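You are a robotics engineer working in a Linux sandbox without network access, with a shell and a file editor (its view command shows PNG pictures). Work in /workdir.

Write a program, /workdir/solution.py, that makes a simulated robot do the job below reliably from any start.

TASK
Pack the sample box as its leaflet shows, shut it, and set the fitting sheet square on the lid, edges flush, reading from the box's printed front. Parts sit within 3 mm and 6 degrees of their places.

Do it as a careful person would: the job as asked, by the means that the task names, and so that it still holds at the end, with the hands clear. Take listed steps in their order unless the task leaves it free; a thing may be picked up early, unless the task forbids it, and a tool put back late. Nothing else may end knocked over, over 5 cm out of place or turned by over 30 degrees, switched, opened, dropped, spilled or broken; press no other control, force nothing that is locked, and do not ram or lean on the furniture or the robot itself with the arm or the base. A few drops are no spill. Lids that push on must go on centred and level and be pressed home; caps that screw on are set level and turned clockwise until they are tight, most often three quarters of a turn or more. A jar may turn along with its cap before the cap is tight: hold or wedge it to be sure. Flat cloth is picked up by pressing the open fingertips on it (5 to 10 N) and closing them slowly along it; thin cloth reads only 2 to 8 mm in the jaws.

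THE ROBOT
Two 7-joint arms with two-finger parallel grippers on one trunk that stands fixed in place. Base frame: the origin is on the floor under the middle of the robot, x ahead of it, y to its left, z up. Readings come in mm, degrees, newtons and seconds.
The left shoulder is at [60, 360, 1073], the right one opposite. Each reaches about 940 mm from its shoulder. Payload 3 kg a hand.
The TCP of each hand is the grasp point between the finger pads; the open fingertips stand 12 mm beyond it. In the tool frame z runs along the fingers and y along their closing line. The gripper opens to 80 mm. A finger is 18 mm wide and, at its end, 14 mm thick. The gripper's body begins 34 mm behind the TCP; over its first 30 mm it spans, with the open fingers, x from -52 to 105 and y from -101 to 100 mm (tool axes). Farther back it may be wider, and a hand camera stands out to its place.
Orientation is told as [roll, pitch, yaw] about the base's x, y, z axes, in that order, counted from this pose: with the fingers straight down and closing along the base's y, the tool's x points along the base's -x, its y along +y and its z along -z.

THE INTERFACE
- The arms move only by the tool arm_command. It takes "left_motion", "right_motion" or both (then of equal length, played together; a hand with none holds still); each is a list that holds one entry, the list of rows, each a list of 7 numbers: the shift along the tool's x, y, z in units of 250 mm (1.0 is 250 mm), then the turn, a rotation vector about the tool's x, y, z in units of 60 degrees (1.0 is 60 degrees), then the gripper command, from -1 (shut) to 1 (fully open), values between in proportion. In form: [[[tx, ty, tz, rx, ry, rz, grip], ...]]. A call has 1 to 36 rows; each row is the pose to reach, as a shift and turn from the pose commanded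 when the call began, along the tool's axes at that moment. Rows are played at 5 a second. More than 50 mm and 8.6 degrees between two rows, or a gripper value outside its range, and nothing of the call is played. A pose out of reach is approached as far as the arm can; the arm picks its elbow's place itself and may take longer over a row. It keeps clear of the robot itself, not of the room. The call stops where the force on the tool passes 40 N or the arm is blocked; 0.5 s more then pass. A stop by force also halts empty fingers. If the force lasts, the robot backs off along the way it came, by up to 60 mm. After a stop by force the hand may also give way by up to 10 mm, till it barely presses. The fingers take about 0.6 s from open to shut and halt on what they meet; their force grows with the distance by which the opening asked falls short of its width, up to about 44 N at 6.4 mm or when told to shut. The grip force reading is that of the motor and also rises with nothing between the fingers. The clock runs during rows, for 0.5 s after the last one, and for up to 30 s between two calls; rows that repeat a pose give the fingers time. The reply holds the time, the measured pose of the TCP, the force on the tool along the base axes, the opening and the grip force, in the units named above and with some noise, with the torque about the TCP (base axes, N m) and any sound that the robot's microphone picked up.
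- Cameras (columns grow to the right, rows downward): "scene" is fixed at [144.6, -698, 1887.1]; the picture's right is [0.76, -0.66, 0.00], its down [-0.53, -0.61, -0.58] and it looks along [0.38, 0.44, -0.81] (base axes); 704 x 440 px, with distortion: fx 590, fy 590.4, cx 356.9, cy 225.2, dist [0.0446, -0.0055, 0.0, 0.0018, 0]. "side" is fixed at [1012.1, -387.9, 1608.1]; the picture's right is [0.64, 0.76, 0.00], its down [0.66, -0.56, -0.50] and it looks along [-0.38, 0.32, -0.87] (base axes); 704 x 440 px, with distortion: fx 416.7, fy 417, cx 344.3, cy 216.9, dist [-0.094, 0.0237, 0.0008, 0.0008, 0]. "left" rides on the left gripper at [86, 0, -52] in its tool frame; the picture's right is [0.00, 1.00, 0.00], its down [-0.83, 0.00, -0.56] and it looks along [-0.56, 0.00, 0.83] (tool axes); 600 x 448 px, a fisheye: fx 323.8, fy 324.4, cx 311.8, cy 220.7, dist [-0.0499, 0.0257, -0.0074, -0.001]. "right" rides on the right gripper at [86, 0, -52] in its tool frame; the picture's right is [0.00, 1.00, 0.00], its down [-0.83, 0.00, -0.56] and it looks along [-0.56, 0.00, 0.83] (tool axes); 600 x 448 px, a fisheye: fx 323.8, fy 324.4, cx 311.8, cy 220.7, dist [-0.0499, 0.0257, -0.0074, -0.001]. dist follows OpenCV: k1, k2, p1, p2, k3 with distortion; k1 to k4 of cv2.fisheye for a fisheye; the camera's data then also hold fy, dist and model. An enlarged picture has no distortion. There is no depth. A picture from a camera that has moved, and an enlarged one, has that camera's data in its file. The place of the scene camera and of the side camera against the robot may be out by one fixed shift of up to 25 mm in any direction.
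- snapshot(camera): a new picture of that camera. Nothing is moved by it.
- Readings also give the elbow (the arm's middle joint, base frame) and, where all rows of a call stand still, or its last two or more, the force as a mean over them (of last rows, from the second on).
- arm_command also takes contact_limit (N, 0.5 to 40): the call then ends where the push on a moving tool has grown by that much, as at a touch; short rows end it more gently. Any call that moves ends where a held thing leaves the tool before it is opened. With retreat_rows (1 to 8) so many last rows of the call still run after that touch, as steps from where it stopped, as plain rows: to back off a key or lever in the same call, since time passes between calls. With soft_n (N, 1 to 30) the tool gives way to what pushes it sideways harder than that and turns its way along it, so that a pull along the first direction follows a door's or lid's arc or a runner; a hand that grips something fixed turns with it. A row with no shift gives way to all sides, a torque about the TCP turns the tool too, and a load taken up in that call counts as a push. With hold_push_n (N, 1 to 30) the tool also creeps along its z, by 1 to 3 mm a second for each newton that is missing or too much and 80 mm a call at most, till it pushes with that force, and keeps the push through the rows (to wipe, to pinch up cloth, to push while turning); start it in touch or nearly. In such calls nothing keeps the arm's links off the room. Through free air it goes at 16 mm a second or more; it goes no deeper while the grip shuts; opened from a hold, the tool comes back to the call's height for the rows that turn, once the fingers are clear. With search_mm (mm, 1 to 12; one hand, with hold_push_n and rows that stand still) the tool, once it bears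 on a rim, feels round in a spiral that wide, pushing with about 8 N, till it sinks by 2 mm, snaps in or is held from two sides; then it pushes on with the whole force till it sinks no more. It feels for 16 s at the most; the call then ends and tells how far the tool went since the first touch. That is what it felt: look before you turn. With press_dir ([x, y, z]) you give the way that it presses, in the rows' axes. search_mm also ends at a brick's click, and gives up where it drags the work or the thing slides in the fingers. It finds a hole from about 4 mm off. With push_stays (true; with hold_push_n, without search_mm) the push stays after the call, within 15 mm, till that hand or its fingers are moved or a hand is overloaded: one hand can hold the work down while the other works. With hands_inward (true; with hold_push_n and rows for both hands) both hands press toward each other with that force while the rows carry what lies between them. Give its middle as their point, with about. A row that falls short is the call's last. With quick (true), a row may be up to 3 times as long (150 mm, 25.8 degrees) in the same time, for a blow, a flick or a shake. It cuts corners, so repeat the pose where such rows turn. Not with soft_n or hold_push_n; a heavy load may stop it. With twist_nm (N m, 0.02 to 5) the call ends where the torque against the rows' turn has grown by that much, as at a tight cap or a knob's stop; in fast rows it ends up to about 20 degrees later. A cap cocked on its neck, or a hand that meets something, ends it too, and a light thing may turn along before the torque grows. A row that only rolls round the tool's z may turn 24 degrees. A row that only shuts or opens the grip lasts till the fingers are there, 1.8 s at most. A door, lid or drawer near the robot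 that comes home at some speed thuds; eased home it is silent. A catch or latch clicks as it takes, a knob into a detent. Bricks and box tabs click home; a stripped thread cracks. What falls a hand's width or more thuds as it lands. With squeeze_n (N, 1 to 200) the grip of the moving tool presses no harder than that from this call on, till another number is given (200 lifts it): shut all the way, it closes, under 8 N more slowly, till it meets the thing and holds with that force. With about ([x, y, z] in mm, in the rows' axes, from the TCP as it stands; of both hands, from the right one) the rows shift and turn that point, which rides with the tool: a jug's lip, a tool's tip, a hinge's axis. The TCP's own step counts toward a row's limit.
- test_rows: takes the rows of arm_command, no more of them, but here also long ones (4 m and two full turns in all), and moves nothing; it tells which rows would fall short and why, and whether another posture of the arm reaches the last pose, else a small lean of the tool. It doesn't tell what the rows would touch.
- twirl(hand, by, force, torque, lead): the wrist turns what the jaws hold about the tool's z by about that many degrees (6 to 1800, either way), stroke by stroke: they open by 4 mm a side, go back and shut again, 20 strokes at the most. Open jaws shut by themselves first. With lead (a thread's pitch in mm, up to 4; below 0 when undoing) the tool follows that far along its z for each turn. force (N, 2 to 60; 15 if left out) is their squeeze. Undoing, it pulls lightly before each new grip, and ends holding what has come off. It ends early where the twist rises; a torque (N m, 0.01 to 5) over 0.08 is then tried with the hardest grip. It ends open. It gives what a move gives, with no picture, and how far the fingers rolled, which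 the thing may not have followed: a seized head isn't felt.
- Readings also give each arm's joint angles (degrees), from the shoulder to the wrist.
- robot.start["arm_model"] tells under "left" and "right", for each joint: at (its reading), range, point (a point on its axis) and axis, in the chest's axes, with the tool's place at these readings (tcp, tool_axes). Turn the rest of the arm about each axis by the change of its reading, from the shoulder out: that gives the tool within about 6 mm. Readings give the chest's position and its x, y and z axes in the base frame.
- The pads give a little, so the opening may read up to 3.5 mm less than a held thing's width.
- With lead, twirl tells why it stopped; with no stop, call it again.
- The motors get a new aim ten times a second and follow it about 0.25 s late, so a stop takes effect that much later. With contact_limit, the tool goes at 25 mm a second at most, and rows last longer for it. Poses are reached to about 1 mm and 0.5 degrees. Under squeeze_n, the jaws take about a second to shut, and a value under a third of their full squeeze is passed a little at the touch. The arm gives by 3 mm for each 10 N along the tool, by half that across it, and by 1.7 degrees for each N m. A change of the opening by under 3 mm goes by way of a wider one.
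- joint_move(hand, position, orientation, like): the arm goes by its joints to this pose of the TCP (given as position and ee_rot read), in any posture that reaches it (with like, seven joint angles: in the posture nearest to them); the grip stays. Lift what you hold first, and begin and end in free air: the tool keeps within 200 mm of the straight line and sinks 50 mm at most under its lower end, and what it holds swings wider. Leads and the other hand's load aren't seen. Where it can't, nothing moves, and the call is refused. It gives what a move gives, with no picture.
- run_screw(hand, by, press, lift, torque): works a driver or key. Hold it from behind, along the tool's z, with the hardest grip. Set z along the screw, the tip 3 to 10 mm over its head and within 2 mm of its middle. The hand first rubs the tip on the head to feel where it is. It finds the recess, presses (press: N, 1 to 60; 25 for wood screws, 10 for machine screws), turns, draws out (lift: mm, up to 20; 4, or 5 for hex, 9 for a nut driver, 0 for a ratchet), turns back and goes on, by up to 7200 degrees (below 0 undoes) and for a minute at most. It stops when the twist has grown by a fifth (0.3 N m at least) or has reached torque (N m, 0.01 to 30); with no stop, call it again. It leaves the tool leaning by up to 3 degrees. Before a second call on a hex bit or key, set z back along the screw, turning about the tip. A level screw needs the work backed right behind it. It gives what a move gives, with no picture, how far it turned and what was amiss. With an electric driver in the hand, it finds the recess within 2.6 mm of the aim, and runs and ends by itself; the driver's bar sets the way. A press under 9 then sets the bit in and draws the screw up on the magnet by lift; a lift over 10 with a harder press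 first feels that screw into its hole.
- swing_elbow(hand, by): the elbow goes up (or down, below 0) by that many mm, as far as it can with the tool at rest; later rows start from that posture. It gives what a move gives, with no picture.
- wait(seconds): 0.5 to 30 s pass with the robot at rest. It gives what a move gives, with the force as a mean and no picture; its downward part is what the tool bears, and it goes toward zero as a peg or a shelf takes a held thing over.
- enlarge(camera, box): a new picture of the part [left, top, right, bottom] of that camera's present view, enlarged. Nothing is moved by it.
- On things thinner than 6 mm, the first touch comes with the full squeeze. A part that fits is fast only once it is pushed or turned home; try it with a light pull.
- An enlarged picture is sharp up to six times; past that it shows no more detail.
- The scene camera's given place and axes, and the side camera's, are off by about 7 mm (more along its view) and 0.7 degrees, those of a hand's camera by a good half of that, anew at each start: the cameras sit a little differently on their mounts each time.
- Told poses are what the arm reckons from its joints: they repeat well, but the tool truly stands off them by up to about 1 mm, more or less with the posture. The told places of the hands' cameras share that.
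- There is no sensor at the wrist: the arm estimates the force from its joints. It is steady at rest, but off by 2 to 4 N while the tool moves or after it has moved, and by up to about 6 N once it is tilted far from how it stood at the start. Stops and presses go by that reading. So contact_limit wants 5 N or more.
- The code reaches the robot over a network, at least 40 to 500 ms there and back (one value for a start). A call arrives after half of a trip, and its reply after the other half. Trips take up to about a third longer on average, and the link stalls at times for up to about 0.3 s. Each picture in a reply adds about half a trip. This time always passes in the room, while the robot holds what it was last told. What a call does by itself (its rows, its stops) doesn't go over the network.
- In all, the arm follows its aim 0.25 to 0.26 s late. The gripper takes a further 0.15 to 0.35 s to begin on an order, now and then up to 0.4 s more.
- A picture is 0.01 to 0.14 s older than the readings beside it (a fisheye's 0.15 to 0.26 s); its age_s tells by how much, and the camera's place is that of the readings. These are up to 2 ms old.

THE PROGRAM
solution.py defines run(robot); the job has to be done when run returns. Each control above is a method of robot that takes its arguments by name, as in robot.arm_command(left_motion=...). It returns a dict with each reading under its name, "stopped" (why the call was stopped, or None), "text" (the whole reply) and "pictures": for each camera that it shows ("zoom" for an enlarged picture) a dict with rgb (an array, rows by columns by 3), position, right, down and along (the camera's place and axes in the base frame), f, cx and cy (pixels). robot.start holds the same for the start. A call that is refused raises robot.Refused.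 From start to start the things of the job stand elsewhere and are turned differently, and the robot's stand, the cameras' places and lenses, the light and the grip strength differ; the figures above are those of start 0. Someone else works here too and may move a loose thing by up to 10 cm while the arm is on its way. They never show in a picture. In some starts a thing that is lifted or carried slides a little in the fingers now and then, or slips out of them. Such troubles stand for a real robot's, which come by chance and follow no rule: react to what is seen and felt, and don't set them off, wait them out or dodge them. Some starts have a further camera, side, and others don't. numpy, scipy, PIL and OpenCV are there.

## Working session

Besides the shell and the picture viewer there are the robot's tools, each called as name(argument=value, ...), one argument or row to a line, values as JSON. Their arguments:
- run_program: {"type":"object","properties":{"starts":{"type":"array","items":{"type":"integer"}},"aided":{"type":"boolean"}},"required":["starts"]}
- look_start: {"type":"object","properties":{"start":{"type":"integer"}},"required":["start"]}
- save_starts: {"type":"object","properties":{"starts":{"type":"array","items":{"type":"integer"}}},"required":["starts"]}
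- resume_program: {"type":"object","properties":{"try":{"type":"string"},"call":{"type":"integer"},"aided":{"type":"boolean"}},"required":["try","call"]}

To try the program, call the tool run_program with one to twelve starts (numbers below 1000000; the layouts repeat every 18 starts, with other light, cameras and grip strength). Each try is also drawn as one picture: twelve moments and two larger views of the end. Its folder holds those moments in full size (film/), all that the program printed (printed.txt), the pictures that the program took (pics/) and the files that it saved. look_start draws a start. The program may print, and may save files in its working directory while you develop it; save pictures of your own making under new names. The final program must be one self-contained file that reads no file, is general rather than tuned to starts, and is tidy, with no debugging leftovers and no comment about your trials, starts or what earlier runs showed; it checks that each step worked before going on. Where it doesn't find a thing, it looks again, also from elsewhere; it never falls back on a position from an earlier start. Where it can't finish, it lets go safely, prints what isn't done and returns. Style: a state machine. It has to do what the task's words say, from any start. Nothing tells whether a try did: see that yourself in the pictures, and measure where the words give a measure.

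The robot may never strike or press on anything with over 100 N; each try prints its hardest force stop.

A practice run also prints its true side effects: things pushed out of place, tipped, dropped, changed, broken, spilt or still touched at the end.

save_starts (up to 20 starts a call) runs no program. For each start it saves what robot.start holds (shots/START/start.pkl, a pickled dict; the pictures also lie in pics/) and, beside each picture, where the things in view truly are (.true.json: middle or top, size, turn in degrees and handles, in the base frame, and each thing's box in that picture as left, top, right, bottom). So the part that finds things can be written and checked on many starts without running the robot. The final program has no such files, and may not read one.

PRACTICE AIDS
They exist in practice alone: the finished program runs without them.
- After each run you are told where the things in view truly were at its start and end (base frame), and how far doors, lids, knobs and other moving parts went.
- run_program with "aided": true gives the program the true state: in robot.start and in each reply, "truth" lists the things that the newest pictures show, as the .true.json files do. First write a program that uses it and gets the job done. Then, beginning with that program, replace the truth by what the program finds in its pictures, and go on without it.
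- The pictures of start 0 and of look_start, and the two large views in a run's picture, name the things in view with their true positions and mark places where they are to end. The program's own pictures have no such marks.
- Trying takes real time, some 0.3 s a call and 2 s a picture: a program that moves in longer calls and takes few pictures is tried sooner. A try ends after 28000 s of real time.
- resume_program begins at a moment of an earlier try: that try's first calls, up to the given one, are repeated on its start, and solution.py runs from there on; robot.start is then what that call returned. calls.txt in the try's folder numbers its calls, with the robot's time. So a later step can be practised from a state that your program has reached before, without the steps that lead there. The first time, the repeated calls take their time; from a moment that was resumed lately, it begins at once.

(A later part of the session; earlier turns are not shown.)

```bash
cd /workdir; cat src/50_plan.py
```

```text
# ---------------------------------------------------------------- planning

CRUISE = TABLE + 260.0
STAND_OFF = 55.0
PARKING_ZONE = (-195.0, 240.0), (-360.0, 300.0)
RELEASE_SWING = 15.0  # by this much the jaws spring open as they let go
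FOREARM = (0, 0), (45, 0), (85, 0), (80, 70), (70, 140), (20, 200), (0, 260)
CAGE_RADIUS, CAGE_OVERLAP, CAGE_PLAY = 108.0, 17.0, 7.0
CAGE_YAW, CAGE_PITCH, CAGE_ROLLS = 115.0, 63.0, (-40.0, 20.0)


def skin(cuboids, spacing, radius=0.0):
    """Spheres, as rows of x, y, z and radius, on the faces of the cuboids."""
    found = []
    for pose, half in cuboids:
        grid = np.stack(np.meshgrid(*(np.linspace(-1, 1, int(2 * size / spacing) + 2) for size in half)), -1).reshape(-1, 3)
        found.append(carry(pose, grid[np.abs(grid).max(1) == 1] * half))
    points = np.concatenate(found)
    return np.c_[points, np.full(len(points), radius)]


def body_cuboids(tool):
    camera = [cuboid(tool, (64, 107), (-15, 15), (-75, -32)), cuboid(tool, (22, 64), (-6, 6), (-95, -60))]
    leads = [cuboid(tool, (-15, 15), (-104, 104), (-130, -110)), cuboid(tool, (-25, 25), (-88, 88), (-158, -120))]
    return palm_cuboids(tool) + camera + leads


@lru_cache(maxsize=None)
def body_spheres():
    flange = [[0, 0, -back, radius] for back, radius in ((115, 38), (140, 47), (165, 50), (200, 56), (235, 56))]
    return np.concatenate([skin(body_cuboids(np.eye(4)), 14, 1.5), flange])


@lru_cache(maxsize=None)
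def hand_spheres(opening):
    levels = np.arange(TIP, -38, -3.0)
    thickness = np.interp(-levels, (-TIP, 11, 15, 20), (14, 18.6, 21, 27))
    fingers = [[x, side * (opening / 2 + share * thick), z, 0] for z, thick in zip(levels, thickness)
               for side, x, share in product((1, -1), (-9.5, 0, 9.5), np.linspace(0, 1, 7 if z == TIP else 3))
               if x or share == 1 or z == TIP]
    return np.concatenate([fingers, body_spheres()])


def arm_spheres(arm, tool, opening, load=()):
    """Spheres that stand for the hand, what it holds, the wrist and the forearm, which bulges on its inner side."""
    hand = np.concatenate([hand_spheres(round(opening * 2) / 2)] + [skin([solid], 10) for solid in load])
    wrist = arm.wrist(tool)
    inward = unit(arm.shoulder - wrist)
    inner = -arm.side * unit(np.cross(tool[:3, 2], inward))
    rising = unit(inward + [0, 0, 0.5])
    links = [[*(wrist + aside * inner + up * rising), 51.0] for aside, up in FOREARM]
    return np.concatenate([np.c_[carry(tool, hand[:, :3]), hand[:, 3]], links])


class Room:
    """What an arm must keep clear of."""

    def __init__(self, cuboids, ground=None):
        self.ground = ground
        self.back = np.array([inverse(pose) for pose, _ in cuboids])
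        self.halves = np.array([half for _, half in cuboids])

    def distances(self, points):
        local = points @ self.back[:, :3, :3].transpose(0, 2, 1) + self.back[:, None, :3, 3]
        beyond = np.abs(local) - self.halves[:, None]
        distances = (np.linalg.norm(np.maximum(beyond, 0), axis=-1) + np.minimum(beyond.max(-1), 0)).min(0)
        return np.minimum(distances, self.ground.distance(points) - 3) if self.ground else distances

    def clearance(self, spheres):
        return (np.minimum(self.distances(spheres[:, :3]), spheres[:, 2] - TABLE) - spheres[:, 3]).min()


@dataclass
class Grasp:
    """A way to hold a part: the tool's pose, the part's pose in the tool, and the way out from there."""
    tool: np.ndarray
    hold: np.ndarray
    span: float
    jaws: float
    out: np.ndarray

    @property
    def stand_off(self):
        return shift(*STAND_OFF * self.out) @ self.tool


def cage(box, angle):
    """The left tool's pose with the lid's side edge between its fingers, and an opening that never pinches the lid."""
    lid = box @ lid_frame(angle)
    tool = turn_of(box) @ tool_pose((0, 0, 0), CAGE_YAW, CAGE_PITCH)
    tool = tool @ turn(z=-np.clip(np.degrees(np.arctan2(*lid[:3, 2] @ tool[:3, :2])), *CAGE_ROLLS))
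    aslant = np.abs(lid[:3, 2] @ tool[:3, :3])
    opening = (aslant @ [FINGER_WIDTH, 0, CAGE_OVERLAP] + LID_THICKNESS) / aslant[1] + CAGE_PLAY
    point = carry(lid, (CAGE_RADIUS, (BOX_WIDTH - CAGE_OVERLAP) / 2, -LID_THICKNESS / 2))
    return shift(*point) @ tool @ shift(z=CAGE_OVERLAP / 2 - TIP), opening


def cage_cuboids(box):
    """The left hand while it holds the lid ajar, with some room round it."""
    tool, opening = cage(box, LID_AJAR)
    wrist = [cuboid(tool, (-50, 50), (-50, 50), (-150, -100)), cuboid(tool, (-100, 100), (-100, 100), (-300, -150))]
    return [(pose, half + 8) for pose, half in finger_cuboids(tool, opening) + body_cuboids(tool) + wrist]


def closing_frames(part, pose):
    """The lines on which the jaws can close: an upright frame with y along it, the part's pose in that, and its span."""
    if part.round:
        level = np.degrees(np.arctan2(pose[2, 1], pose[2, 0]))
        yaws = range(0, 180, 15) if abs(pose[2, 2]) > cos(8) else [level]
        lines = [(pose @ turn(z=yaw), 1) for yaw in yaws]
    else:
        lines = [(pose, axis) for axis in range(3) if part.size[axis] <= WIDEST_GRASP and abs(pose[2, axis]) < sin(40)]
    for (lying, axis), way in product(lines, (1, -1)):
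        frame, across = shift(*place_of(pose)), way * lying[:3, axis]
        along = unit(np.cross(across, UP))
        frame[:3, :3] = np.transpose([along, across, np.cross(along, across)])
        yield frame, inverse(frame) @ lying @ turn(z=180 * (part.round and way < 0)), part.size[axis]


def stances(part, hold, span):
    """The attitudes in which a held part can be let go on the bench, with the rests that it then tips into, best first."""
    hand, found = hand_spheres(round(min(span + RELEASE_SWING, FULL_OPENING))), []
    for rest in part.rests:
        half = np.abs(rest[:3, :3]) @ part.half
        steepest = min(22, 0.75 * np.degrees(np.arctan2(half[:2].min(), half[2])) - 3)
        spins = (turn(z=yaw) for yaw in range(0, 360, 90 if part.round else 360))
        for spin, slant in product(spins, (0, 8, -8, 14, -14, 20, -20)):
            line = (rest @ spin @ inverse(hold))[:3, 1]
            stance = part.grounded(turn(*slant * line) @ rest @ spin)
            tool = stance @ inverse(hold)
            if abs(slant) <= steepest and tool[2, 2] < -cos(60) and (carry(tool, hand[:, :3])[:, 2] - hand[:, 3]).min() > 2.5:
                found.append((part.turns(rest), len(found), stance, part.grounded(rest @ spin)))
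                break
    return [entry[2:] for entry in sorted(found)]


class Planner:
    """Chooses grasps, places and routes that keep an arm clear of the scene."""

    def __init__(self, scene, arm):
        self.scene, self.arm = scene, arm
        self.verdicts, self.blocked = {}, []

    def room(self, but=(), lid=None):
        """The scene without these parts and with the lid at this angle; while it is ajar, the left hand holds it."""
        scene, lid = self.scene, self.scene.lid if lid is None else lid
        keeper = cage_cuboids(scene.box) if lid == LID_AJAR else []
        return Room(box_cuboids(scene.box) + lid_cuboids(scene.box, lid) + keeper + scene.part_cuboids(but)
                    + scene.sheet_cuboids() + scene.fixtures, scene.ground)

    def shunned(self, tool):
        """Whether the hand has met something unforeseen on its way to about this pose."""
        return any(np.all(np.less(gap(tool, blocked), (20, 12))) for blocked in self.blocked)

    def clearance(self, room, tool, opening, load=()):
        return room.clearance(arm_spheres(self.arm, tool, opening, load))

    def way_out(self, room, tool, jaws, hold, part, margin):
        """A direction in which the hand can come and leave, with and without the part, or None."""
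        if self.clearance(room, tool, jaws) < margin:
            return None
        load = [(hold, part.half - margin - 1)]
        for out in (UP, -tool[:3, 2]):
            poses = [shift(*back * out) @ tool for back in (8, 18, 30, 42, STAND_OFF)]
            if self.arm.reaches(poses[-1]) and all(self.clearance(room, pose, jaws, load) > margin for pose in poses):
                return out
        return None

    def grasp_options(self, part, pose, easy, square):
        """Grasps in reach, the most natural first, as (tool, hold, span). Jaws that do not meet a part squarely turn it."""
        options, tumbled = [], part.turns(pose) > 0
        pitches = (0, 8, -8, 16, -16) + (24, -24, 36, -36, 48, -48) * (tumbled or not easy)
        rolls, skews = (5, -5, 10, -10, 16, -16, 23, -23), (15, -15, 28, -28) * (not part.round)
        slants = [(0, 0)] + ([(roll, 0) for roll in rolls] + [(0, skew) for skew in skews]) * (not square)
        for frame, lying, span in closing_frames(part, pose):
            end, top = (np.min(part.half / np.maximum(np.abs(lying[axis, :3]), 1e-6)) for axis in (0, 2))
            alongs = [0] + [side * far for far in (20, 35, 50) for side in (1, -1) if far < end - 15 and not square]
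            points = [(along, top + TIP - depth) for along in alongs for depth in {part.depth, max(part.depth - 4, 7), 13}]
            points += [(side * min(end - 3, 30), min(top - 3, 30)) for side in (1, -1) if tumbled]
            wind = abs(self.arm.wind(frame @ FINGERS_DOWN))
            for (along, height), pitch, (roll, skew) in product(points, pitches, slants):
                depth = top + TIP - height
                if depth > 0.5 * abs(roll) + 5:
                    cost = abs(pitch) + 3 * abs(roll) + 2 * abs(skew) + abs(along) + abs(depth - part.depth) + wind / 10
                    options.append((cost, len(options), frame, lying, span, (along, 0, height), pitch, roll, skew))
        for _, _, frame, lying, span, point, pitch, roll, skew in sorted(options):
            tool = frame @ tool_pose(point, skew, pitch, roll)
            if self.arm.reaches(tool, 125 if easy else 145):
                yield tool, inverse(tool_pose(point, 0, pitch, roll / 2)) @ lying, span

    def advances(self, part, pose, hold, span):
        """Whether this hold takes an upright part into its pocket, or a tumbled one nearer to upright."""
        turns = part.turns(pose)
        key = part, turns, *np.rint(hold[:3] * [20, 20, 20, 1]).ravel()
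        if key not in self.verdicts:
            self.verdicts[key] = (any(part.turns(rest) < turns for _, rest in stances(part, hold, span)) if turns
                                  else self.packing(part, hold, span) is not None)
        return self.verdicts[key]

    def clear_grasp(self, part, pose, room, option, play, margin):
        """The grasp with this play between the jaws and the part, if it keeps the margin from everything else."""
        tool, hold, span = option
        slant = np.linalg.norm((inverse(tool) @ pose @ inverse(hold))[[0, 2], 1]) * (not part.round) + abs(tool[2, 1]) / 2
        jaws = min(span / np.sqrt(1 - slant ** 2) + 2 * play + 22 * slant, FULL_OPENING)
        out = self.way_out(room, tool, jaws, hold, part, margin)
        if out is not None and Room([(hold, part.half)]).distances(body_spheres()[:, :3]).min() > 4 and not self.shunned(tool):
            return Grasp(tool, hold, span, jaws, out)
        return None

    def grasps(self, part, pose, room, easy=False):
        """The grasps that are clear: first those that advance the job, and roomy ones before tight ones."""
        for advancing in (True,) if easy else (True, False):
            tight = []
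            for option in self.grasp_options(part, pose, easy, advancing):
                grasp = self.clear_grasp(part, pose, room, option, 4.5, 2.0)
                if grasp and (not advancing or self.advances(part, pose, *option[1:])):
                    roomy = self.clear_grasp(part, pose, room, option, 8.0, 5.0)
                    if roomy:
                        yield roomy
                    elif not easy or part.turns(pose):
                        tight.append(grasp)
                    if len(tight) > 60:
                        break
            yield from tight

    def best_grasp(self, part, but=(), lid=None):
        return next(self.grasps(part, self.scene.loose[part], self.room([part, *but], lid)), None)

    def dragging(self, part, lid=None):
        """Where to press the shut fingertips on a part that no grasp gets at, and how to slide it out, or None."""
        scene, pose = self.scene, self.scene.loose[part]
        room, height = self.room([part], lid), np.abs(pose[2, :3]) @ part.half
        alongs = (0, 30, -30, 55, -55) if part.shape == "rail" else (0,)
        pitches = (0, -15, 15) + (-30, 30, -45) * (not part.round)
        presses = [tool_pose(carry(pose, (along, 0, 0)) + UP * height, yaw, pitch) @ shift(9 * np.sign(pitch), 0, -TIP)
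                   for pitch, along, yaw in product(pitches, alongs, range(0, 360, 15))]
        presses = [tool for tool in presses if self.arm.reaches(tool, 125)
                   and all(self.clearance(room, shift(z=up) @ tool, 0) > 4 for up in (0, 25, STAND_OFF))]
        body = skin([(pose, part.half)], 8)[:, :3]
        margin = min(room.distances(body).min() - 1, 6.0)
        for length, way in product((30, 50, 75, 100, 130) if presses else (), range(0, 360, 20)):
            slides = [shift(far * cos(way), far * sin(way)) for far in np.linspace(0, length, 8)]
            if not scene.ground.on_bench(place_of(slides[-1] @ pose)) or any(
                    room.distances(carry(slide, body)).min() < margin for slide in slides):
                continue
            if all(any(self.grasps(part, slide @ pose, room, True)) for slide in slides[-2:]):
                for tool in presses:
                    if all(self.arm.reaches(slide @ tool) and self.clearance(room, slide @ tool, 0) > 4 for slide in slides):
                        return tool, slides[-1]
        return None

    def packing(self, part, hold, span):
        """Where in the box's frame to let the part go: as deep in its pocket as leaves the jaws room to open.

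        The hand leans toward the front where it has to: the rail lies close to the back wall, and a pocket may lie far off.
        """
        scene, depth, rail = self.scene, FOAM_TOP - SEAT, part.shape == "rail"
        earlier = [(scene.box @ other.seat(), other.half) for other in PARTS[:PARTS.index(part)]]
        room = Room(box_cuboids(scene.box) + lid_cuboids(scene.box, LID_OPEN) + earlier + scene.part_cuboids((part, *scene.packed)))
        options = []
        for yaw, lean, sink in product(range(0, 360, 90 if part.round else 180), (10, 12) if rail else (0, 4), (8, 7, 6, 5, 4, 3)):
            pivot = shift(*part.pocket, FOAM_TOP - sink / 2)
            aim = pivot @ turn(y=-lean) @ inverse(pivot) @ part.seat(depth - sink) @ turn(z=yaw)
            tool = scene.box @ aim @ inverse(hold)
            if self.arm.reaches(tool, 135) and tool[2, 2] < -cos(28) and not self.shunned(tool):
                aside = np.linalg.norm((tool @ self.arm.mount)[:2, 3] - scene.box[:2, 3])
                options.append((lean * (1 if rail else 3) - 1.5 * sink + aside / 20, len(options), aim, tool))
        for opening, margin in ((span, 1.0),) if rail else ((span + RELEASE_SWING, 0.5), (span + RELEASE_SWING, -0.8)):
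            for _, _, aim, tool in sorted(options):
                if self.clearance(room, tool, opening) > margin and all(
                        self.clearance(room, shift(z=up) @ tool, span) > 0.5 for up in (0, 10, 20)):
                    return aim
        return None

    def parking(self, part, hold, span):
        """A way to set the part down where it hinders no other and is easy to take up again, and how it will lie; or None."""
        scene, jaws = self.scene, min(span + RELEASE_SWING, FULL_OPENING)
        room, later = self.room([part]), self.room([part], LID_OPEN)
        points = plane(scene.box, *PARKING_ZONE, 0.0, 15.0).reshape(-1, 3)
        points = points[np.argsort(np.linalg.norm(points - place_of(self.arm.pose), axis=1))]
        space = later.distances(points + 10 * UP)
        body = skin([(np.eye(4), part.half)], 12)[:, :3]
        wanted = [self.best_grasp(other) for other in PARTS if other in scene.loose]
        reserved = [arm_spheres(self.arm, grasp.tool, grasp.jaws)[:, :3] for grasp in wanted if grasp]
        here = yaw_of(self.arm.pose)
        for (stance, rest), (free, kept, easy) in product(stances(part, hold, span), (
                (38, reserved, True), (24, reserved, True), (14, reserved, True), (14, reserved[:1], True), (14, [], False))):
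            least = wrap(here - yaw_of(stance @ inverse(hold)))
            for point, yaw in product(points[space > free + 10], sorted(range(-180, 180, 30), key=abs)):
                spot = shift(*point) @ turn(z=least + yaw)
                pose, tool = spot @ rest, spot @ stance @ inverse(hold)
                if not self.arm.reaches(tool, 125) or not scene.ground.on_bench(carry(pose, body)):
                    continue
                if later.distances(carry(pose, body)).min() < free or any(
                        Room([(pose, part.half)]).distances(spheres).min() < 9 for spheres in kept):
                    continue
                out = self.way_out(room, tool, jaws, hold, part, 2.0)
                if out is not None and (not easy or any(self.grasps(part, pose, later, True))) and self.arm.can_follow([tool]):
                    return Grasp(tool, hold, span, jaws, out), pose
        return None

    def route(self, goal, opening, load=()):
        """Stops that lead to the goal: up, across at the lowest height that is clear, and down."""
        arm, room = self.arm, self.room()
        margin = min(12.0, *(self.clearance(room, pose, opening, load) - 1 for pose in (arm.pose, goal)))
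        for height in np.arange(min(arm.pose[2, 3], goal[2, 3]), max(goal[2, 3], CRUISE) + 40, 20):
            stops = [arm.drawn_in(shift(z=height - pose[2, 3]) @ pose, pose) if height > pose[2, 3] else None
                     for pose in (arm.pose, goal)]
            stops = [stop for stop in stops if stop is not None] + [goal]
            if all(self.clearance(room, pose, opening, load) > margin for pose in arm.way(stops, 15.0, 8.0)):
                break
        return stops
```

```bash
cd /workdir; sed -n 1,300p src/60_job.py
```

```text
# ---------------------------------------------------------------- the job

# Views: the camera's x, y and height, the tool's yaw, and the slant of the line of sight.
FIRST_VIEWS = ((430, -130, 450, 0, 22), (470, 60, 470, 0, 25), (470, -300, 470, 0, 25))
PART_VIEWS = ((-70, -280, 330, 10, 10), (50, -330, 330, 90, 20), (180, -250, 350, 160, 0), (110, -80, 340, 195, 8))
SLANTED_BOX_VIEW, BOX_VIEW, FRONT_VIEW = (0, 20, 330, -45, 22), (-60, -20, 350, 0, 15), (-170, 0, 320, 0, 35)
CLOSE_BOX_VIEW, SHEET_VIEW = (-40, 0, 250, 0, 10), (-150, 185, 260, -50, 36)
LID_VIEWS = {"right": (140, -210, 340, 100, 25), "left": (10, 130, 340, 10, 12)}
BEHIND_VIEWS = ((190, -190, 340, 110, 25), (210, -50, 360, 150, 0))
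LEFT_VIEWS = ((-80, 10, 330, 10, 12), (-90, 230, 330, 0, 12), (20, 300, 330, -90, 18), (130, 170, 340, -175, 5))

PECKS = 0.0, 0.0, -1.0, 1.0, -1.8, 1.8

# Scooping: the sheet's tilt, the fingers' slope and their opening, from under the edge to the grip.
SCOOP = ((2, 40, 80), (6, 33, 70), (10, 26, 56), (14, 20, 40), (18, 19, 20), (20, 20, 8), (20, 20, 0))
UNSCOOP = ((17, 17, 8), (13, 20, 40), (10, 26, 66), (8.5, 36, 80))
SCOOP_SLOPE, SCOOP_INSET, PAD_BACK = 42.0, 8.0, 8.0
SCOOP_POSTURE = [40.0, 8.0, -28.0, 137.0, -116.0, 18.0, 46.0]
SHEET_RUN_ON = 18.0


def scoop_pose(sheet, pivot, skew, sheet_tilt, slope, opening):
    """The tool with its lower pad under the end of a sheet that tilts about a line at this x.

    A skewed hand takes the sheet near its corner, which would otherwise touch the palm.
    """
    arm = pivot + SHEET_LENGTH / 2 - SCOOP_INSET
    touch = shift(pivot - arm * cos(sheet_tilt), -1.3 * skew, arm * sin(sheet_tilt) - SHEET_THICKNESS)
    slant = turn(y=sheet_tilt) @ turn(z=skew) @ turn(y=slope - sheet_tilt - 90)
    return sheet @ touch @ slant @ tool_pose((0, 0, 0), -90) @ shift(0, opening / 2, PAD_BACK)


class Job:
    """The state machine. Each state is a method that returns the next one."""

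    def __init__(self, robot):
        self.robot = robot
        self.scene = Scene()
        self.right, self.left = (Arm(robot, name) for name in HANDS)
        self.planners = {arm: Planner(self.scene, arm) for arm in (self.right, self.left)}
        self.arm = self.right
        self.attempts = Counter()
        self.part = self.hold = self.span = None
        self.sheet_hold = None
        self.holding_lid = self.sheet_set = False

    @property
    def planner(self):
        return self.planners[self.arm]

    def run(self):
        state = self.survey
        try:
            while state:
                state = state()
        except (Trouble, self.robot.Refused) as trouble:
            print("Stopped:", trouble)
            self.let_go()
        for arm in (self.right, self.left):
            self.park(arm)
        self.report()

    def attempt(self, what, limit):
        self.attempts[what] += 1
        if self.attempts[what] > limit:
            raise Trouble(f"could not {what}")

    def report(self):
        left_over = [f"pack the {part.name}" for part in PARTS if part not in self.scene.packed]
        left_over += ["shut the lid"] * bool(self.scene.lid) + ["set the sheet on the lid"] * (not self.sheet_set)
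        print("Not done: " + ", ".join(left_over) if left_over else "Done.")

    # Moving about and looking

    def soar(self, arm, goal, jaws):
        """Rises above everything and goes to a pose that is as high."""
        rise = CRUISE - arm.pose[2, 3]
        if rise > 30:
            arm.move(shift(z=rise) @ arm.pose)
        return arm.move(goal, jaws=jaws)

    def park(self, arm):
        goal = arm.viewpoint(np.array([330, 400 * arm.side, TABLE + 420]), 0, tilt(arm.mount))
        for _ in range(2):
            if gap(arm.pose, goal)[0] > 30:
                self.soar(arm, goal, arm.jaws)
        return gap(arm.pose, goal)[0] < 100

    def make_room(self, arm):
        """Only one arm at a time moves over the bench."""
        if not self.holding_lid and not self.park(self.left if arm is self.right else self.right):
            raise Trouble("one arm is in the way of the other")

    def fly(self, arm, goal):
        self.make_room(arm)
        return self.soar(arm, goal, FULL_OPENING)

    def travel(self, arm, goal, jaws=None, load=()):
        self.make_room(arm)
        opening = arm.opening if jaws is None else max(jaws, arm.opening)
        return arm.move(*self.planners[arm].route(goal, opening, load), jaws=jaws, step=25.0 if load else 40.0)

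    def look(self, arm):
        """Takes a picture and brings the scene up to date with it."""
        view = arm.picture()
        if arm is self.arm and self.hold is not None:
            view.blinds.append((arm.pose @ self.hold, self.part.half + 2))
        view.shows_box = self.scene.take_in(view)
        if self.scene.ground:
            self.scene.review(view)
        return view

    def look_from(self, arm, spot, frame=None):
        frame = self.scene.box if frame is None else frame
        self.fly(arm, arm.viewpoint(carry(frame, spot[:3]), heading(frame) + spot[3], spot[4]))
        return self.look(arm)

    def find_box(self):
        for spot in FIRST_VIEWS:
            view = self.look_from(self.right, spot, shift(z=TABLE))
            if view.shows_box:
                return view
        raise Trouble("the box is not to be seen")

    def take_stock(self, views):
        """Looks for every part that is unaccounted for, and maps the ground."""
        for part in self.missing():
            self.scene.find_part(part, views)
        for view in views:
            self.scene.map_ground(view)

    def missing(self):
        return [part for part in PARTS if part not in self.scene.packed and part not in self.scene.loose]

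    def measure_lid(self, arm):
        for spot in (LID_VIEWS[arm.name], FRONT_VIEW):
            angle = self.scene.lid_angle(self.look_from(arm, spot))
            if angle is not None:
                self.scene.lid = 0.0 if angle < 2.0 else LID_OPEN if angle > LID_OPEN - 10 else angle
                return self.scene.lid
        raise Trouble("the lid is not to be seen")

    def find_sheet(self, views):
        """Looks for the sheet on its rest, on the shut lid and on the bench."""
        heights = [REST_SIZE[2]] + [LID_TOP] * (not self.scene.lid) + [0.0]
        self.scene.sheet = None
        if not any(self.scene.find_sheet(views, height + SHEET_THICKNESS) for height in heights):
            return False
        if self.sheet_lies_at(REST_SIZE[2]):
            self.scene.rest = self.scene.sheet @ shift(z=-SHEET_THICKNESS - REST_SIZE[2] / 2)
        return True

    def sheet_lies_at(self, height):
        return abs(self.scene.sheet[2, 3] - TABLE - height) < 6

    # States: taking stock

    def survey(self):
        views = [self.find_box()] + [self.look_from(self.right, spot) for spot in (SLANTED_BOX_VIEW, *PART_VIEWS)]
        left_views = [self.look_from(self.left, spot) for spot in LEFT_VIEWS]
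        for fixture in FIXTURES:
            self.scene.find_fixture(fixture, views + left_views)
        self.find_sheet(left_views)
        self.take_stock(views + left_views)
        return self.choose

    def tactic(self, part, lid):
        """The state, arm and part with which to get at this part, with the lid at this angle, or None."""
        planners = [planner for arm, planner in self.planners.items() if arm is self.right or lid == LID_OPEN]
        for planner in planners:
            if planner.best_grasp(part, lid=lid):
                return self.pick, planner.arm, part
        near = [other for other, pose in self.scene.loose.items()
                if other is not part and gap(pose, self.scene.loose[part])[0] < 130]
        for planner, other in product(planners, near):
            if planner.best_grasp(other, lid=lid) and planner.best_grasp(part, [other], lid):
                return self.pick, planner.arm, other
        return next(((self.drag, planner.arm, part) for planner in planners if planner.dragging(part, lid)), None)

    def choose(self):
        """Decides which part to take up next and how, and whether the lid has to make way for it."""
        scene = self.scene
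        waiting = [part for part in PARTS if part not in scene.packed]
        if not waiting:
            return self.inspect
        for planner in self.planners.values():
            planner.verdicts.clear()
        if self.holding_lid:
            tactics = (self.tactic(part, LID_AJAR) for part in waiting if part in scene.loose and not self.tactic(part, LID_OPEN))
            state, self.arm, self.part = next(filter(None, tactics), (self.open_lid, self.right, None))
            return state
        self.part = waiting[0]
        if self.part in scene.loose:
            tactic = self.tactic(self.part, LID_OPEN)
            if tactic:
                state, self.arm, self.part = tactic
                return state
            if self.tactic(self.part, LID_AJAR):
                return self.hold_lid
            del scene.loose[self.part]
        return self.search

    def search(self):
        """Looks over the bench again; a part that is nowhere on it lies under the lid."""
        self.attempt(f"find the {self.part.name} where a hand can take it", 5)
        views = []
        for spot in (*PART_VIEWS, BOX_VIEW):
            views.append(self.look_from(self.right, spot))
            if self.scene.find_part(self.part, views[-1:]):
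                break
        self.take_stock(views)
        return self.choose if self.part in self.scene.loose or self.holding_lid else self.hold_lid

    # States: the lid

    def take_lid(self):
        """Takes the lid's side edge loosely between the left fingers; tells whether that worked."""
        arm, scene = self.left, self.scene
        self.look_from(arm, LID_VIEWS["left"])
        box, (pose, opening) = scene.box, cage(scene.box, scene.lid)
        if self.travel(arm, shift(*40 * box[:3, 1]) @ pose, opening + 30):
            self.look(arm)
            self.holding_lid = gap(box, scene.box)[0] < 5 and arm.move(pose, step=15.0, contact_limit=8) and arm.grip(opening)
            if not self.holding_lid:
                self.leave_lid()
        return self.holding_lid

    def lead_lid(self, to):
        scene = self.scene
        poses, openings = zip(*(cage(scene.box, angle) for angle in np.linspace(scene.lid, to, int(abs(to - scene.lid) / 4) + 2)))
        self.left.play(poses, openings)
        scene.lid = to
        scene.doubt_box(2.0)

    def leave_lid(self):
        arm = self.left
        arm.move(shift(*40 * self.scene.box[:3, 1]) @ arm.pose, step=10.0)
        arm.move(shift(z=90) @ arm.pose)
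        self.holding_lid = False

    def lay_lid_back(self):
        self.park(self.right)
        self.lead_lid(LID_OPEN - 2)
        self.left.grip(self.left.jaws + 25)
        self.leave_lid()
        self.scene.lid = LID_OPEN

    def hold_lid(self):
        """Holds the lid ajar with the left hand, so that the right one gets at what lay under it."""
        self.attempt("get at what lies under the lid", 5)
        if self.take_lid():
            self.lead_lid(LID_AJAR)
            self.take_stock([self.look_from(self.right, spot) for spot in BEHIND_VIEWS])
        return self.choose

    def open_lid(self):
        self.attempt("open the lid again", 7)
        if self.holding_lid or self.take_lid():
            self.lay_lid_back()
        if not self.measure_lid(self.left):
            raise Trouble("the lid fell shut")
        return self.choose if self.scene.lid == LID_OPEN else self.open_lid

    def shut_lid(self):
        self.attempt("shut the lid", 3)
        if self.take_lid():
            self.lead_lid(LID_AJAR)
            self.leave_lid()
            self.scene.lid = 0.0
        return self.shut_lid if self.measure_lid(self.left) > LID_AJAR else self.press_lid

    def press_lid(self):
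        """Presses the lid home near its front edge."""
        arm, scene = self.left, self.scene
        self.attempt("press the lid home", 3)
        home = scene.box @ tool_pose((25 - BOX_DEPTH / 2, 0, LID_TOP + TIP))
        if self.travel(arm, shift(z=15 + BOX_DEPTH * sin(scene.lid)) @ home, 0.0):
            arm.move(shift(z=-6) @ home, step=3.0, contact_limit=12)
            arm.move(shift(z=40) @ home, step=15.0)
        return self.press_lid if self.measure_lid(arm) else self.locate_sheet

    # States: the parts

    def pick(self):
        arm, part, scene = self.arm, self.part, self.scene
        self.attempt(f"pick up the {part.name}", 10)
        arm.raise_elbow()
        for _ in range(3):
            planned = scene.loose[part]
            grasp = next((grasp for grasp in self.planner.grasps(part, planned, self.planner.room([part]))
                          if arm.can_follow([grasp.stand_off, grasp.tool])), None)
            if grasp is None or not self.travel(arm, grasp.stand_off, grasp.jaws):
                del scene.loose[part]
                break
            view = self.look(arm)
            if part not in scene.loose:
                break
            moved = scene.loose[part] @ inverse(planned)
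            tool = view.aim(moved @ grasp.tool)
            if gap(tool, grasp.tool)[0] < 3 and self.planner.clearance(self.planner.room([part]), tool, grasp.jaws) > 1:
```

```bash
cd /workdir; sed -n 300,600p src/60_job.py; cat exp/dbg.py
```

```text
            if gap(tool, grasp.tool)[0] < 3 and self.planner.clearance(self.planner.room([part]), tool, grasp.jaws) > 1:
                return self.close_on(grasp, tool)
        return self.choose

    def drag(self):
        """Slides a part out of a tight corner under the fingertips."""
        arm, part, scene = self.arm, self.part, self.scene
        self.attempt(f"slide the {part.name} out", 5)
        planned, (tool, slide) = scene.loose[part], self.planner.dragging(part)
        if self.travel(arm, shift(z=STAND_OFF) @ tool, 0.0):
            self.look(arm)
            if part in scene.loose and gap(planned, scene.loose[part])[0] < 4:
                self.slide(arm, tool, slide, 9.0)
                scene.loose[part] = slide @ planned
                arm.grip(FULL_OPENING / 2)
                self.look(arm)
        return self.choose

    def slide(self, arm, tool, motion, force):
        """Sets the fingertips on a thing at this pose, moves them while they press, and lifts them off."""
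        arm.move(shift(z=8) @ tool, step=20.0)
        arm.move(shift(z=-2) @ tool, step=1.5, contact_limit=5)
        press = {"hold_push_n": force, "press_dir": (-arm.pose[2, :3]).tolist()}
        arm.play([arm.pose] * 3, **press)
        arm.move(motion @ arm.pose, step=3.0, swing=1.0, **press)
        arm.move(shift(z=12) @ arm.pose, step=5.0)
        arm.move(shift(z=STAND_OFF - 12) @ arm.pose, step=25.0)

    def close_on(self, grasp, tool):
        arm, part = self.arm, self.part
        away = shift(*STAND_OFF * grasp.out) @ tool
        arm.move(shift(*25 * grasp.out) @ tool, step=15.0)
        if arm.move(tool, step=5.0, contact_limit=9):
            arm.settle(tool)
            arm.grip(0.0, squeeze_n=part.squeeze)
            if abs(arm.opening - grasp.span + 1) < 3.5:
                del self.scene.loose[part]
                self.hold, self.span = grasp.hold, grasp.span
                arm.move(shift(*-20 * grasp.out) @ away, step=8.0)
                return self.carry
            arm.grip(grasp.jaws)
        else:
            self.planner.blocked.append(tool)
        arm.move(away, step=15.0)
        self.look(arm)
        return self.choose

    def load(self):
        return [(self.hold, self.part.half)]

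    def check_hold(self):
        """Looks at the part in the fingers; returns the picture, or None if it does not show how the part is held."""
        if not self.holding():
            return None
        view = self.look(self.arm)
        view.blinds.pop()
        hold = self.scene.fit_held(self.part, self.hold, view)
        if hold is None:
            self.arm.rest()
            return None
        self.hold = hold
        return view

    def holding(self):
        return self.arm.opening > min(self.part.size) / 2

    def carry(self):
        """Decides whether the part goes into the box now or is set down first."""
        seen = self.check_hold()
        if not self.holding():
            return self.dropped
        due = next(part for part in PARTS if part not in self.scene.packed)
        ready = seen and self.part is due and self.scene.lid == LID_OPEN
        return self.pack if ready and self.planner.packing(self.part, self.hold, self.span) is not None else self.set_aside

    def set_aside(self):
        """Sets the part down on the bench, turning it toward upright if it has tumbled."""
        arm, part, planned = self.arm, self.part, self.hold
        self.attempt(f"set the {part.name} down", 10)
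        arm.raise_elbow()
        parking = self.planner.parking(part, planned, self.span)
        if parking is None:
            raise Trouble(f"there is no room to set the {part.name} down")
        spot, pose = parking
        arrived = self.travel(arm, shift(*-20 * spot.out) @ spot.stand_off, load=self.load())
        self.check_hold()
        if not self.holding():
            return self.dropped
        distance, angle = gap(planned, self.hold)
        if not arrived or distance > 3 or angle > 3:
            return self.set_aside
        arm.move(shift(z=-0.5) @ spot.tool @ planned @ inverse(self.hold), step=5.0, contact_limit=7)
        self.release(spot.jaws, spot.out)
        self.scene.loose[part] = pose
        self.look(arm)
        return self.choose

    def release(self, jaws, out):
        arm = self.arm
        arm.grip(jaws)
        self.hold = None
        arm.move(shift(*15 * out) @ arm.pose, step=5.0)
        arm.move(shift(*(STAND_OFF - 15) * out) @ arm.pose, step=20.0)

    def pack(self):
        """Brings the part over its pocket and down to the foam, steering by pictures that show both."""
        arm, part, scene = self.arm, self.part, self.scene
        self.attempt(f"get the {part.name} into its pocket", 6)
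        view = None
        for height in (BOX_HEIGHT + 14, FOAM_TOP + 6):
            aim = self.planner.packing(part, self.hold, self.span)
            if aim is None:
                return self.withdraw
            goal = scene.box @ shift(z=height + part.half[2] - aim[2, 3]) @ aim @ inverse(self.hold)
            arrived = self.lower(view.aim(goal)) if view else self.travel(arm, goal, load=self.load())
            view = self.check_hold()
            if view and not arrived:
                self.planner.blocked.append(scene.box @ aim @ inverse(self.hold))
            if not (arrived and view and view.shows_box):
                return self.withdraw
        return self.insert(view)

    def insert(self, view):
        """Sinks the part in its pocket; where it meets the rim, it is tried a little to either side."""
        arm, part, scene = self.arm, self.part, self.scene
        for aside in PECKS:
            aim = self.planner.packing(part, self.hold, self.span)
            if aim is None:
                break
            self.lower(view.aim(scene.box @ aim @ inverse(self.hold) @ shift(x=aside)))
            closer = self.check_hold()
            if closer is None:
                break
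            view = closer if closer.shows_box else view
            off = inverse(aim) @ inverse(scene.box) @ view.locate(arm.pose) @ self.hold
            if np.abs(off[:2, 3]).max() < 2.2 and off[2, 3] < 1.5 and tilt(off) < 2.5:
                self.release(self.span + RELEASE_SWING - 2, UP)
                scene.doubt_box(3.0 if part.shape == "rail" else 0.7)
                return self.check_pocket
            arm.move(shift(z=max(FOAM_TOP + 4 + part.half[2] - aim[2, 3] - off[2, 3], 3)) @ arm.pose, step=5.0)
        return self.withdraw

    def lower(self, goal):
        """Gets in line above the goal, then comes down on it by touch."""
        arm = self.arm
        above = shift(z=max(arm.pose[2, 3] - goal[2, 3], 0)) @ goal
        return arm.move(above, step=10.0, swing=3.0) and arm.move(goal, step=4.0, contact_limit=7)

    def withdraw(self):
        """Lifts the part out of the box for another go."""
        arm = self.arm
        if not self.holding():
            return self.dropped
        bottom = (arm.pose @ self.hold)[2, 3] - self.part.half[2]
        arm.move(shift(z=max(TABLE + BOX_HEIGHT + 30 - bottom, 20)) @ arm.pose, step=10.0)
        return self.carry

    def seated(self, part, view):
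        """Whether the part lies in its pocket; where the picture leaves a doubt, a second one is taken from above it."""
        scene = self.scene
        scene.packed[part] = part.seat()
        pose, seated = scene.fit_in_box(part, view)
        if not seated:
            pose, seated = scene.fit_in_box(part, self.look_from(self.right, (part.pocket[0] - 50, part.pocket[1] / 2, 240, 0, 15)))
        del scene.packed[part]
        if seated:
            scene.packed[part] = inverse(scene.box) @ pose
        elif pose is not None:
            scene.loose[part] = pose
        return seated

    def check_pocket(self):
        self.scene.packed[self.part] = self.part.seat()
        if self.seated(self.part, self.look(self.arm)):
            print(f"Packed the {self.part.name}.")
        return self.choose

    def inspect(self):
        """A last look at every part in the box before the lid hides them."""
        self.attempt("get every part to lie in its pocket", 4)
        view = self.look_from(self.right, CLOSE_BOX_VIEW)
        return self.shut_lid if all(self.seated(part, view) for part in PARTS) else self.choose

    def dropped(self):
        print(f"The {self.part.name} slipped out of the fingers.")
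        self.hold = None
        self.arm.move(shift(z=60) @ self.arm.pose, step=20.0)
        return self.search

    # States: the sheet

    def locate_sheet(self):
        self.attempt("find the sheet", 6)
        views = []
        for spot in LEFT_VIEWS:
            views.append(self.look_from(self.left, spot))
            if len(views) > 1 and self.find_sheet(views):
                return self.square_sheet if self.sheet_lies_at(LID_TOP) else self.scoop_sheet
        return self.locate_sheet

    def scoop_sheet(self):
        """Gets the lower finger under the end of the sheet that overhangs its rest, and lifts it into the grip."""
        arm, scene = self.left, self.scene
        self.attempt("pick up the sheet", 4)
        if not self.sheet_lies_at(REST_SIZE[2]):
            raise Trouble("the sheet lies flat on the bench")
        end = turn(z=0 if scene.sheet[0, 0] > 0 else 180)

        def pose(*stage):
            return scoop_pose(scene.sheet @ end, REST_SIZE[0] / 2, *stage)

        def before(back):
            return shift(*(scene.sheet @ end)[:3, :3] @ [-back, 0, -2.5]) @ pose(skew, 0, SCOOP_SLOPE, FULL_OPENING)

        skew = next((skew for skew in range(0, 30, 3) if arm.bend(pose(skew, *SCOOP[-1])) > 30), 30)
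        self.fly(arm, shift(z=170) @ before(35))
        arm.take_posture(shift(z=150) @ before(35), SCOOP_POSTURE)
        if not (arm.move(shift(z=30) @ before(35), step=20.0) and arm.move(before(35), step=5.0, contact_limit=9)):
            return self.locate_sheet
        sheet = scene.fit_sheet(scene.sheet, [self.look(arm)], 2.0)
        if sheet is None:
            return self.locate_sheet
        scene.sheet = sheet
        arm.settle(before(30))
        arm.move(before(0), step=6.0, contact_limit=9)
        for stage in SCOOP:
            arm.move(pose(skew, *stage), jaws=stage[2], step=5.0, swing=3.0)
        arm.grip(0.0, squeeze_n=200)
        self.sheet_hold = end, skew
        scene.sheet = None
        return self.lay_sheet

    def lay_sheet(self):
        """Brings the sheet round over the lid, rests its far end there and lowers the near one."""
        arm, scene = self.left, self.scene
        end, skew = self.sheet_hold
        place = scene.sheet_place @ end @ shift(-SHEET_RUN_ON)

        def pose(*stage):
            return scoop_pose(place, SHEET_LENGTH / 2, skew, *stage)

        landing = pose(UNSCOOP[0][0], UNSCOOP[0][1], 0)
        lifted = shift(z=70) @ arm.pose
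        steep = [shift(*at[:2, 3], TABLE + 285) @ turn(*40 * unit(np.cross(UP, at[:3, 2]))) @ turn_of(at) for at in (lifted, landing)]
        steep = [shift(*50 * at[:3, 2] * [1, 1, 0]) @ at for at in steep]
        arrived = arm.move(lifted, step=15.0) and arm.move(*steep, shift(z=40) @ landing, step=25.0, swing=5.0)
        if arrived and arm.move(shift(z=1) @ landing, step=8.0):
            for stage in UNSCOOP:
                arm.move(pose(*stage), jaws=stage[2], step=5.0, swing=3.0)
            arm.move(shift(*-36 * place[:3, 0]) @ arm.pose, step=3.0)
        self.sheet_hold = None
        arm.move(shift(z=100) @ arm.pose, step=25.0)
        return self.locate_sheet

    def square_sheet(self):
        """Slides the sheet with the fingertips until its edges are flush with the lid's."""
        arm, scene = self.left, self.scene
        self.attempt("square the sheet", 9)
        view = self.look_from(arm, SHEET_VIEW)
        scene.sheet = scene.fit_sheet(scene.sheet, [view], 4.0)
        if scene.sheet is None or not view.shows_box:
            return self.locate_sheet
        error = inverse(scene.sheet_place) @ scene.sheet
        off = np.linalg.norm(error[:2, 3]) + SHEET_LENGTH / 2 * abs(np.radians(heading(error)))
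        if off < (1.2 if self.attempts["square the sheet"] < 5 else 2.4):
            self.sheet_set = True
            return None
        press = shift(*(scene.sheet[:2, 3] + scene.box[:2, 3]) / 2, scene.sheet_place[2, 3] + TIP) @ turn_of(scene.box) @ FINGERS_DOWN
        correction = scene.sheet_place @ inverse(shift(z=scene.sheet_place[2, 3] - scene.sheet[2, 3]) @ scene.sheet)
        self.slide(arm, view.aim(press), correction, 6.0)
        scene.sheet = scene.sheet_place
        scene.doubt_box(0.7)
        return self.square_sheet

    def let_go(self):
        """Puts down whatever a hand still holds."""
        if self.hold is not None:
            arm = self.arm
            arm.move(shift(z=TABLE - (arm.pose @ self.hold)[2, 3]) @ arm.pose, step=5.0, contact_limit=7)
            self.release(self.span + RELEASE_SWING, UP)
        if self.holding_lid:
            self.lay_lid_back()


def run(robot):
    Job(robot).run()
import json, time, traceback
_T={}; _N=[0]; _J=[None]
_TN={'rail':'sample rail','small block':'small show block','medium block':'medium show block','large block':'large show block','white pot':'white cap pot','orange pack':'orange seal pack','yellow pot':'yellow grease pot'}
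np.set_printoptions(precision=2,suppress=True,linewidth=200)
_LOG=open('log.txt','w'); _print=print; _SAID=[]
def print(*a):
    _print(*a,file=_LOG,flush=True)
    if str(a[0]).startswith(('Stopped','Not done','Done','The ','Traceback')): _SAID.append(' '.join(map(str,a))[:110])
def _f(p): return 'None' if p is None else f'{place_of(p)} {rotvec(p)}'
class _R:
    def __init__(s,r): s.r=r; s.start=r.start; s.Refused=r.Refused; s.n=0; s.t=0
    def __getattr__(s,k):
        def call(**a):
            try: z=getattr(s.r,k)(**a)
            except s.r.Refused as e: print('  REFUSED',k,e); raise
            s.n+=1; s.t=z.get('time_s',s.t); s.last=z
            for t in z.get('truth') or []: _T[t['name']]=t
            if z.get('stopped'): print(f'  #{s.n} STOP',z['stopped'][8:75])
            if z.get('heard'): print(f'  #{s.n} heard',z['heard'])
            if k=='test_rows' and 'fall short' in z['text']: print(f'  #{s.n} test:',z['text'][:160].replace('\n',' '))
            if k=='arm_command': s.cmd=z
            if k=='swing_elbow': print('   elbow',z[a['hand']+'_joint angles'])
            return z
        return call
def _wrap(cls,name,after):
    f=getattr(cls,name)
    def g(*a,**k):
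        r=f(*a,**k); after(r,*a,**k); return r
    setattr(cls,name,g)
def _pic(v,arm):
    j=_J[0]; z=j.robot.last; p=z['pictures'][arm.name]; n=f'v{j.robot.n:03d}'; v.name=n
    cv2.imwrite(n+'.png',p['rgb'][:,:,::-1]); d={k:(x.tolist() if hasattr(x,'tolist') else x) for k,x in p.items() if k!='rgb'}
    sc=j.scene; d.update(tool=arm.pose.tolist(),width=arm.opening,hand=arm.name,truth=z.get('truth'),state=sc.state.tolist(),cover=sc.cover.tolist(),lid=sc.lid,
        part=j.part and j.part.name,hold=None if j.hold is None else j.hold.tolist(),packed={p.name:q.tolist() for p,q in sc.packed.items()},loose={p.name:q.tolist() for p,q in sc.loose.items()},
        sheet=None if sc.sheet is None else sc.sheet.tolist(),rest=None if sc.rest is None else sc.rest.tolist(),bench={k:x.tolist() for k,x in sc.bench.items()})
    json.dump(d,open(n+'.json','w'))
_wrap(Arm,'picture',_pic)
def _play(r,arm,poses,*a,**k):
    if not r: print(f'  #{_J[0].robot.n} short',arm.name,np.array(gap(arm.pose,poses[-1])),'joints',_J[0].robot.cmd[arm.name+'_joint angles'],'F',_J[0].robot.cmd[arm.name+'_contact_force'],'w',arm.opening)
_wrap(Arm,'play',_play)
_wrap(Scene,'take_in',lambda r,s,v: None if r else print('  ',v.name,'no box'))
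def _held(r,s,part,hold,v):
    o='' if r is None or not v.shows_box else 'in box '+_f(inverse(s.box@part.seat())@v.true_tool@r)
    print('  ',v.name,'held w',v.opening,'d',_f(None if r is None else r@inverse(hold)),o)
_wrap(Scene,'fit_held',_held)
_wrap(Scene,'fit_in_box',lambda r,s,p,v: print('  ',v.name,'pocket',r[1],_f(None if r[0] is None else inverse(s.box@p.seat())@r[0])))
_wrap(Scene,'lid_angle',lambda r,s,v: print('  ',v.name,'lid',r and round(r,1),_T.get('sample box lid',{}).get('now','')))
_wrap(Scene,'find_part',lambda r,s,p,vs: print('   find',p.name,r and carry(inverse(s.box),place_of(s.loose[p])).round(),vs[-1].name))
_wrap(Scene,'fit_sheet',lambda r,s,p,vs,*a: print('  ',vs[-1].name,'sheet',_f(None if r is None else inverse(s.sheet_place)@r)))
_wrap(Arm,'take_posture',lambda r,a,*z: print('   posture',a.name,_J[0].robot.last[a.name+'_joint angles']))
_wrap(Arm,'grip',lambda r,a,w,**k: w or print('   grip',a.opening))
_wrap(Scene,'find_fixture',lambda r,s,f,v: print('   fixtures',len(s.fixtures)))
_wrap(Planner,'parking',lambda r,s,p,h,w: print('   parking',r and _f(inverse(s.scene.box)@r[1]),r and yaw_and_lean(r[0].tool)))
def _state(name):
    f=getattr(Job,name)
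    def g(j,*a):
        print(f'#{j.robot.n} t={j.robot.t:.0f} {name}',j.part.name+' '+j.arm.name[0] if j.part and name in('pick','search','set_aside','pack','drag') else '',
              *([round(yaw_and_lean(a[1])[0]),yaw_and_lean(a[1])[1].round(),'jaws',a[0].jaws,'out',a[0].out] if name=='close_on' else []))
        return f(j,*a)
    setattr(Job,name,g)
for _n in 'press_lid inspect drag survey search hold_lid open_lid shut_lid pick close_on set_aside pack withdraw dropped locate_sheet scoop_sheet lay_sheet square_sheet'.split(): _state(_n)
def run(robot):
    j=_J[0]=Job(_R(robot))
    try: j.run()
    except Exception: print(traceback.format_exc())
    _print(' | '.join(_SAID)); print('calls',j.robot.n,'time',j.robot.t,'cpu',round(time.process_time()))
```

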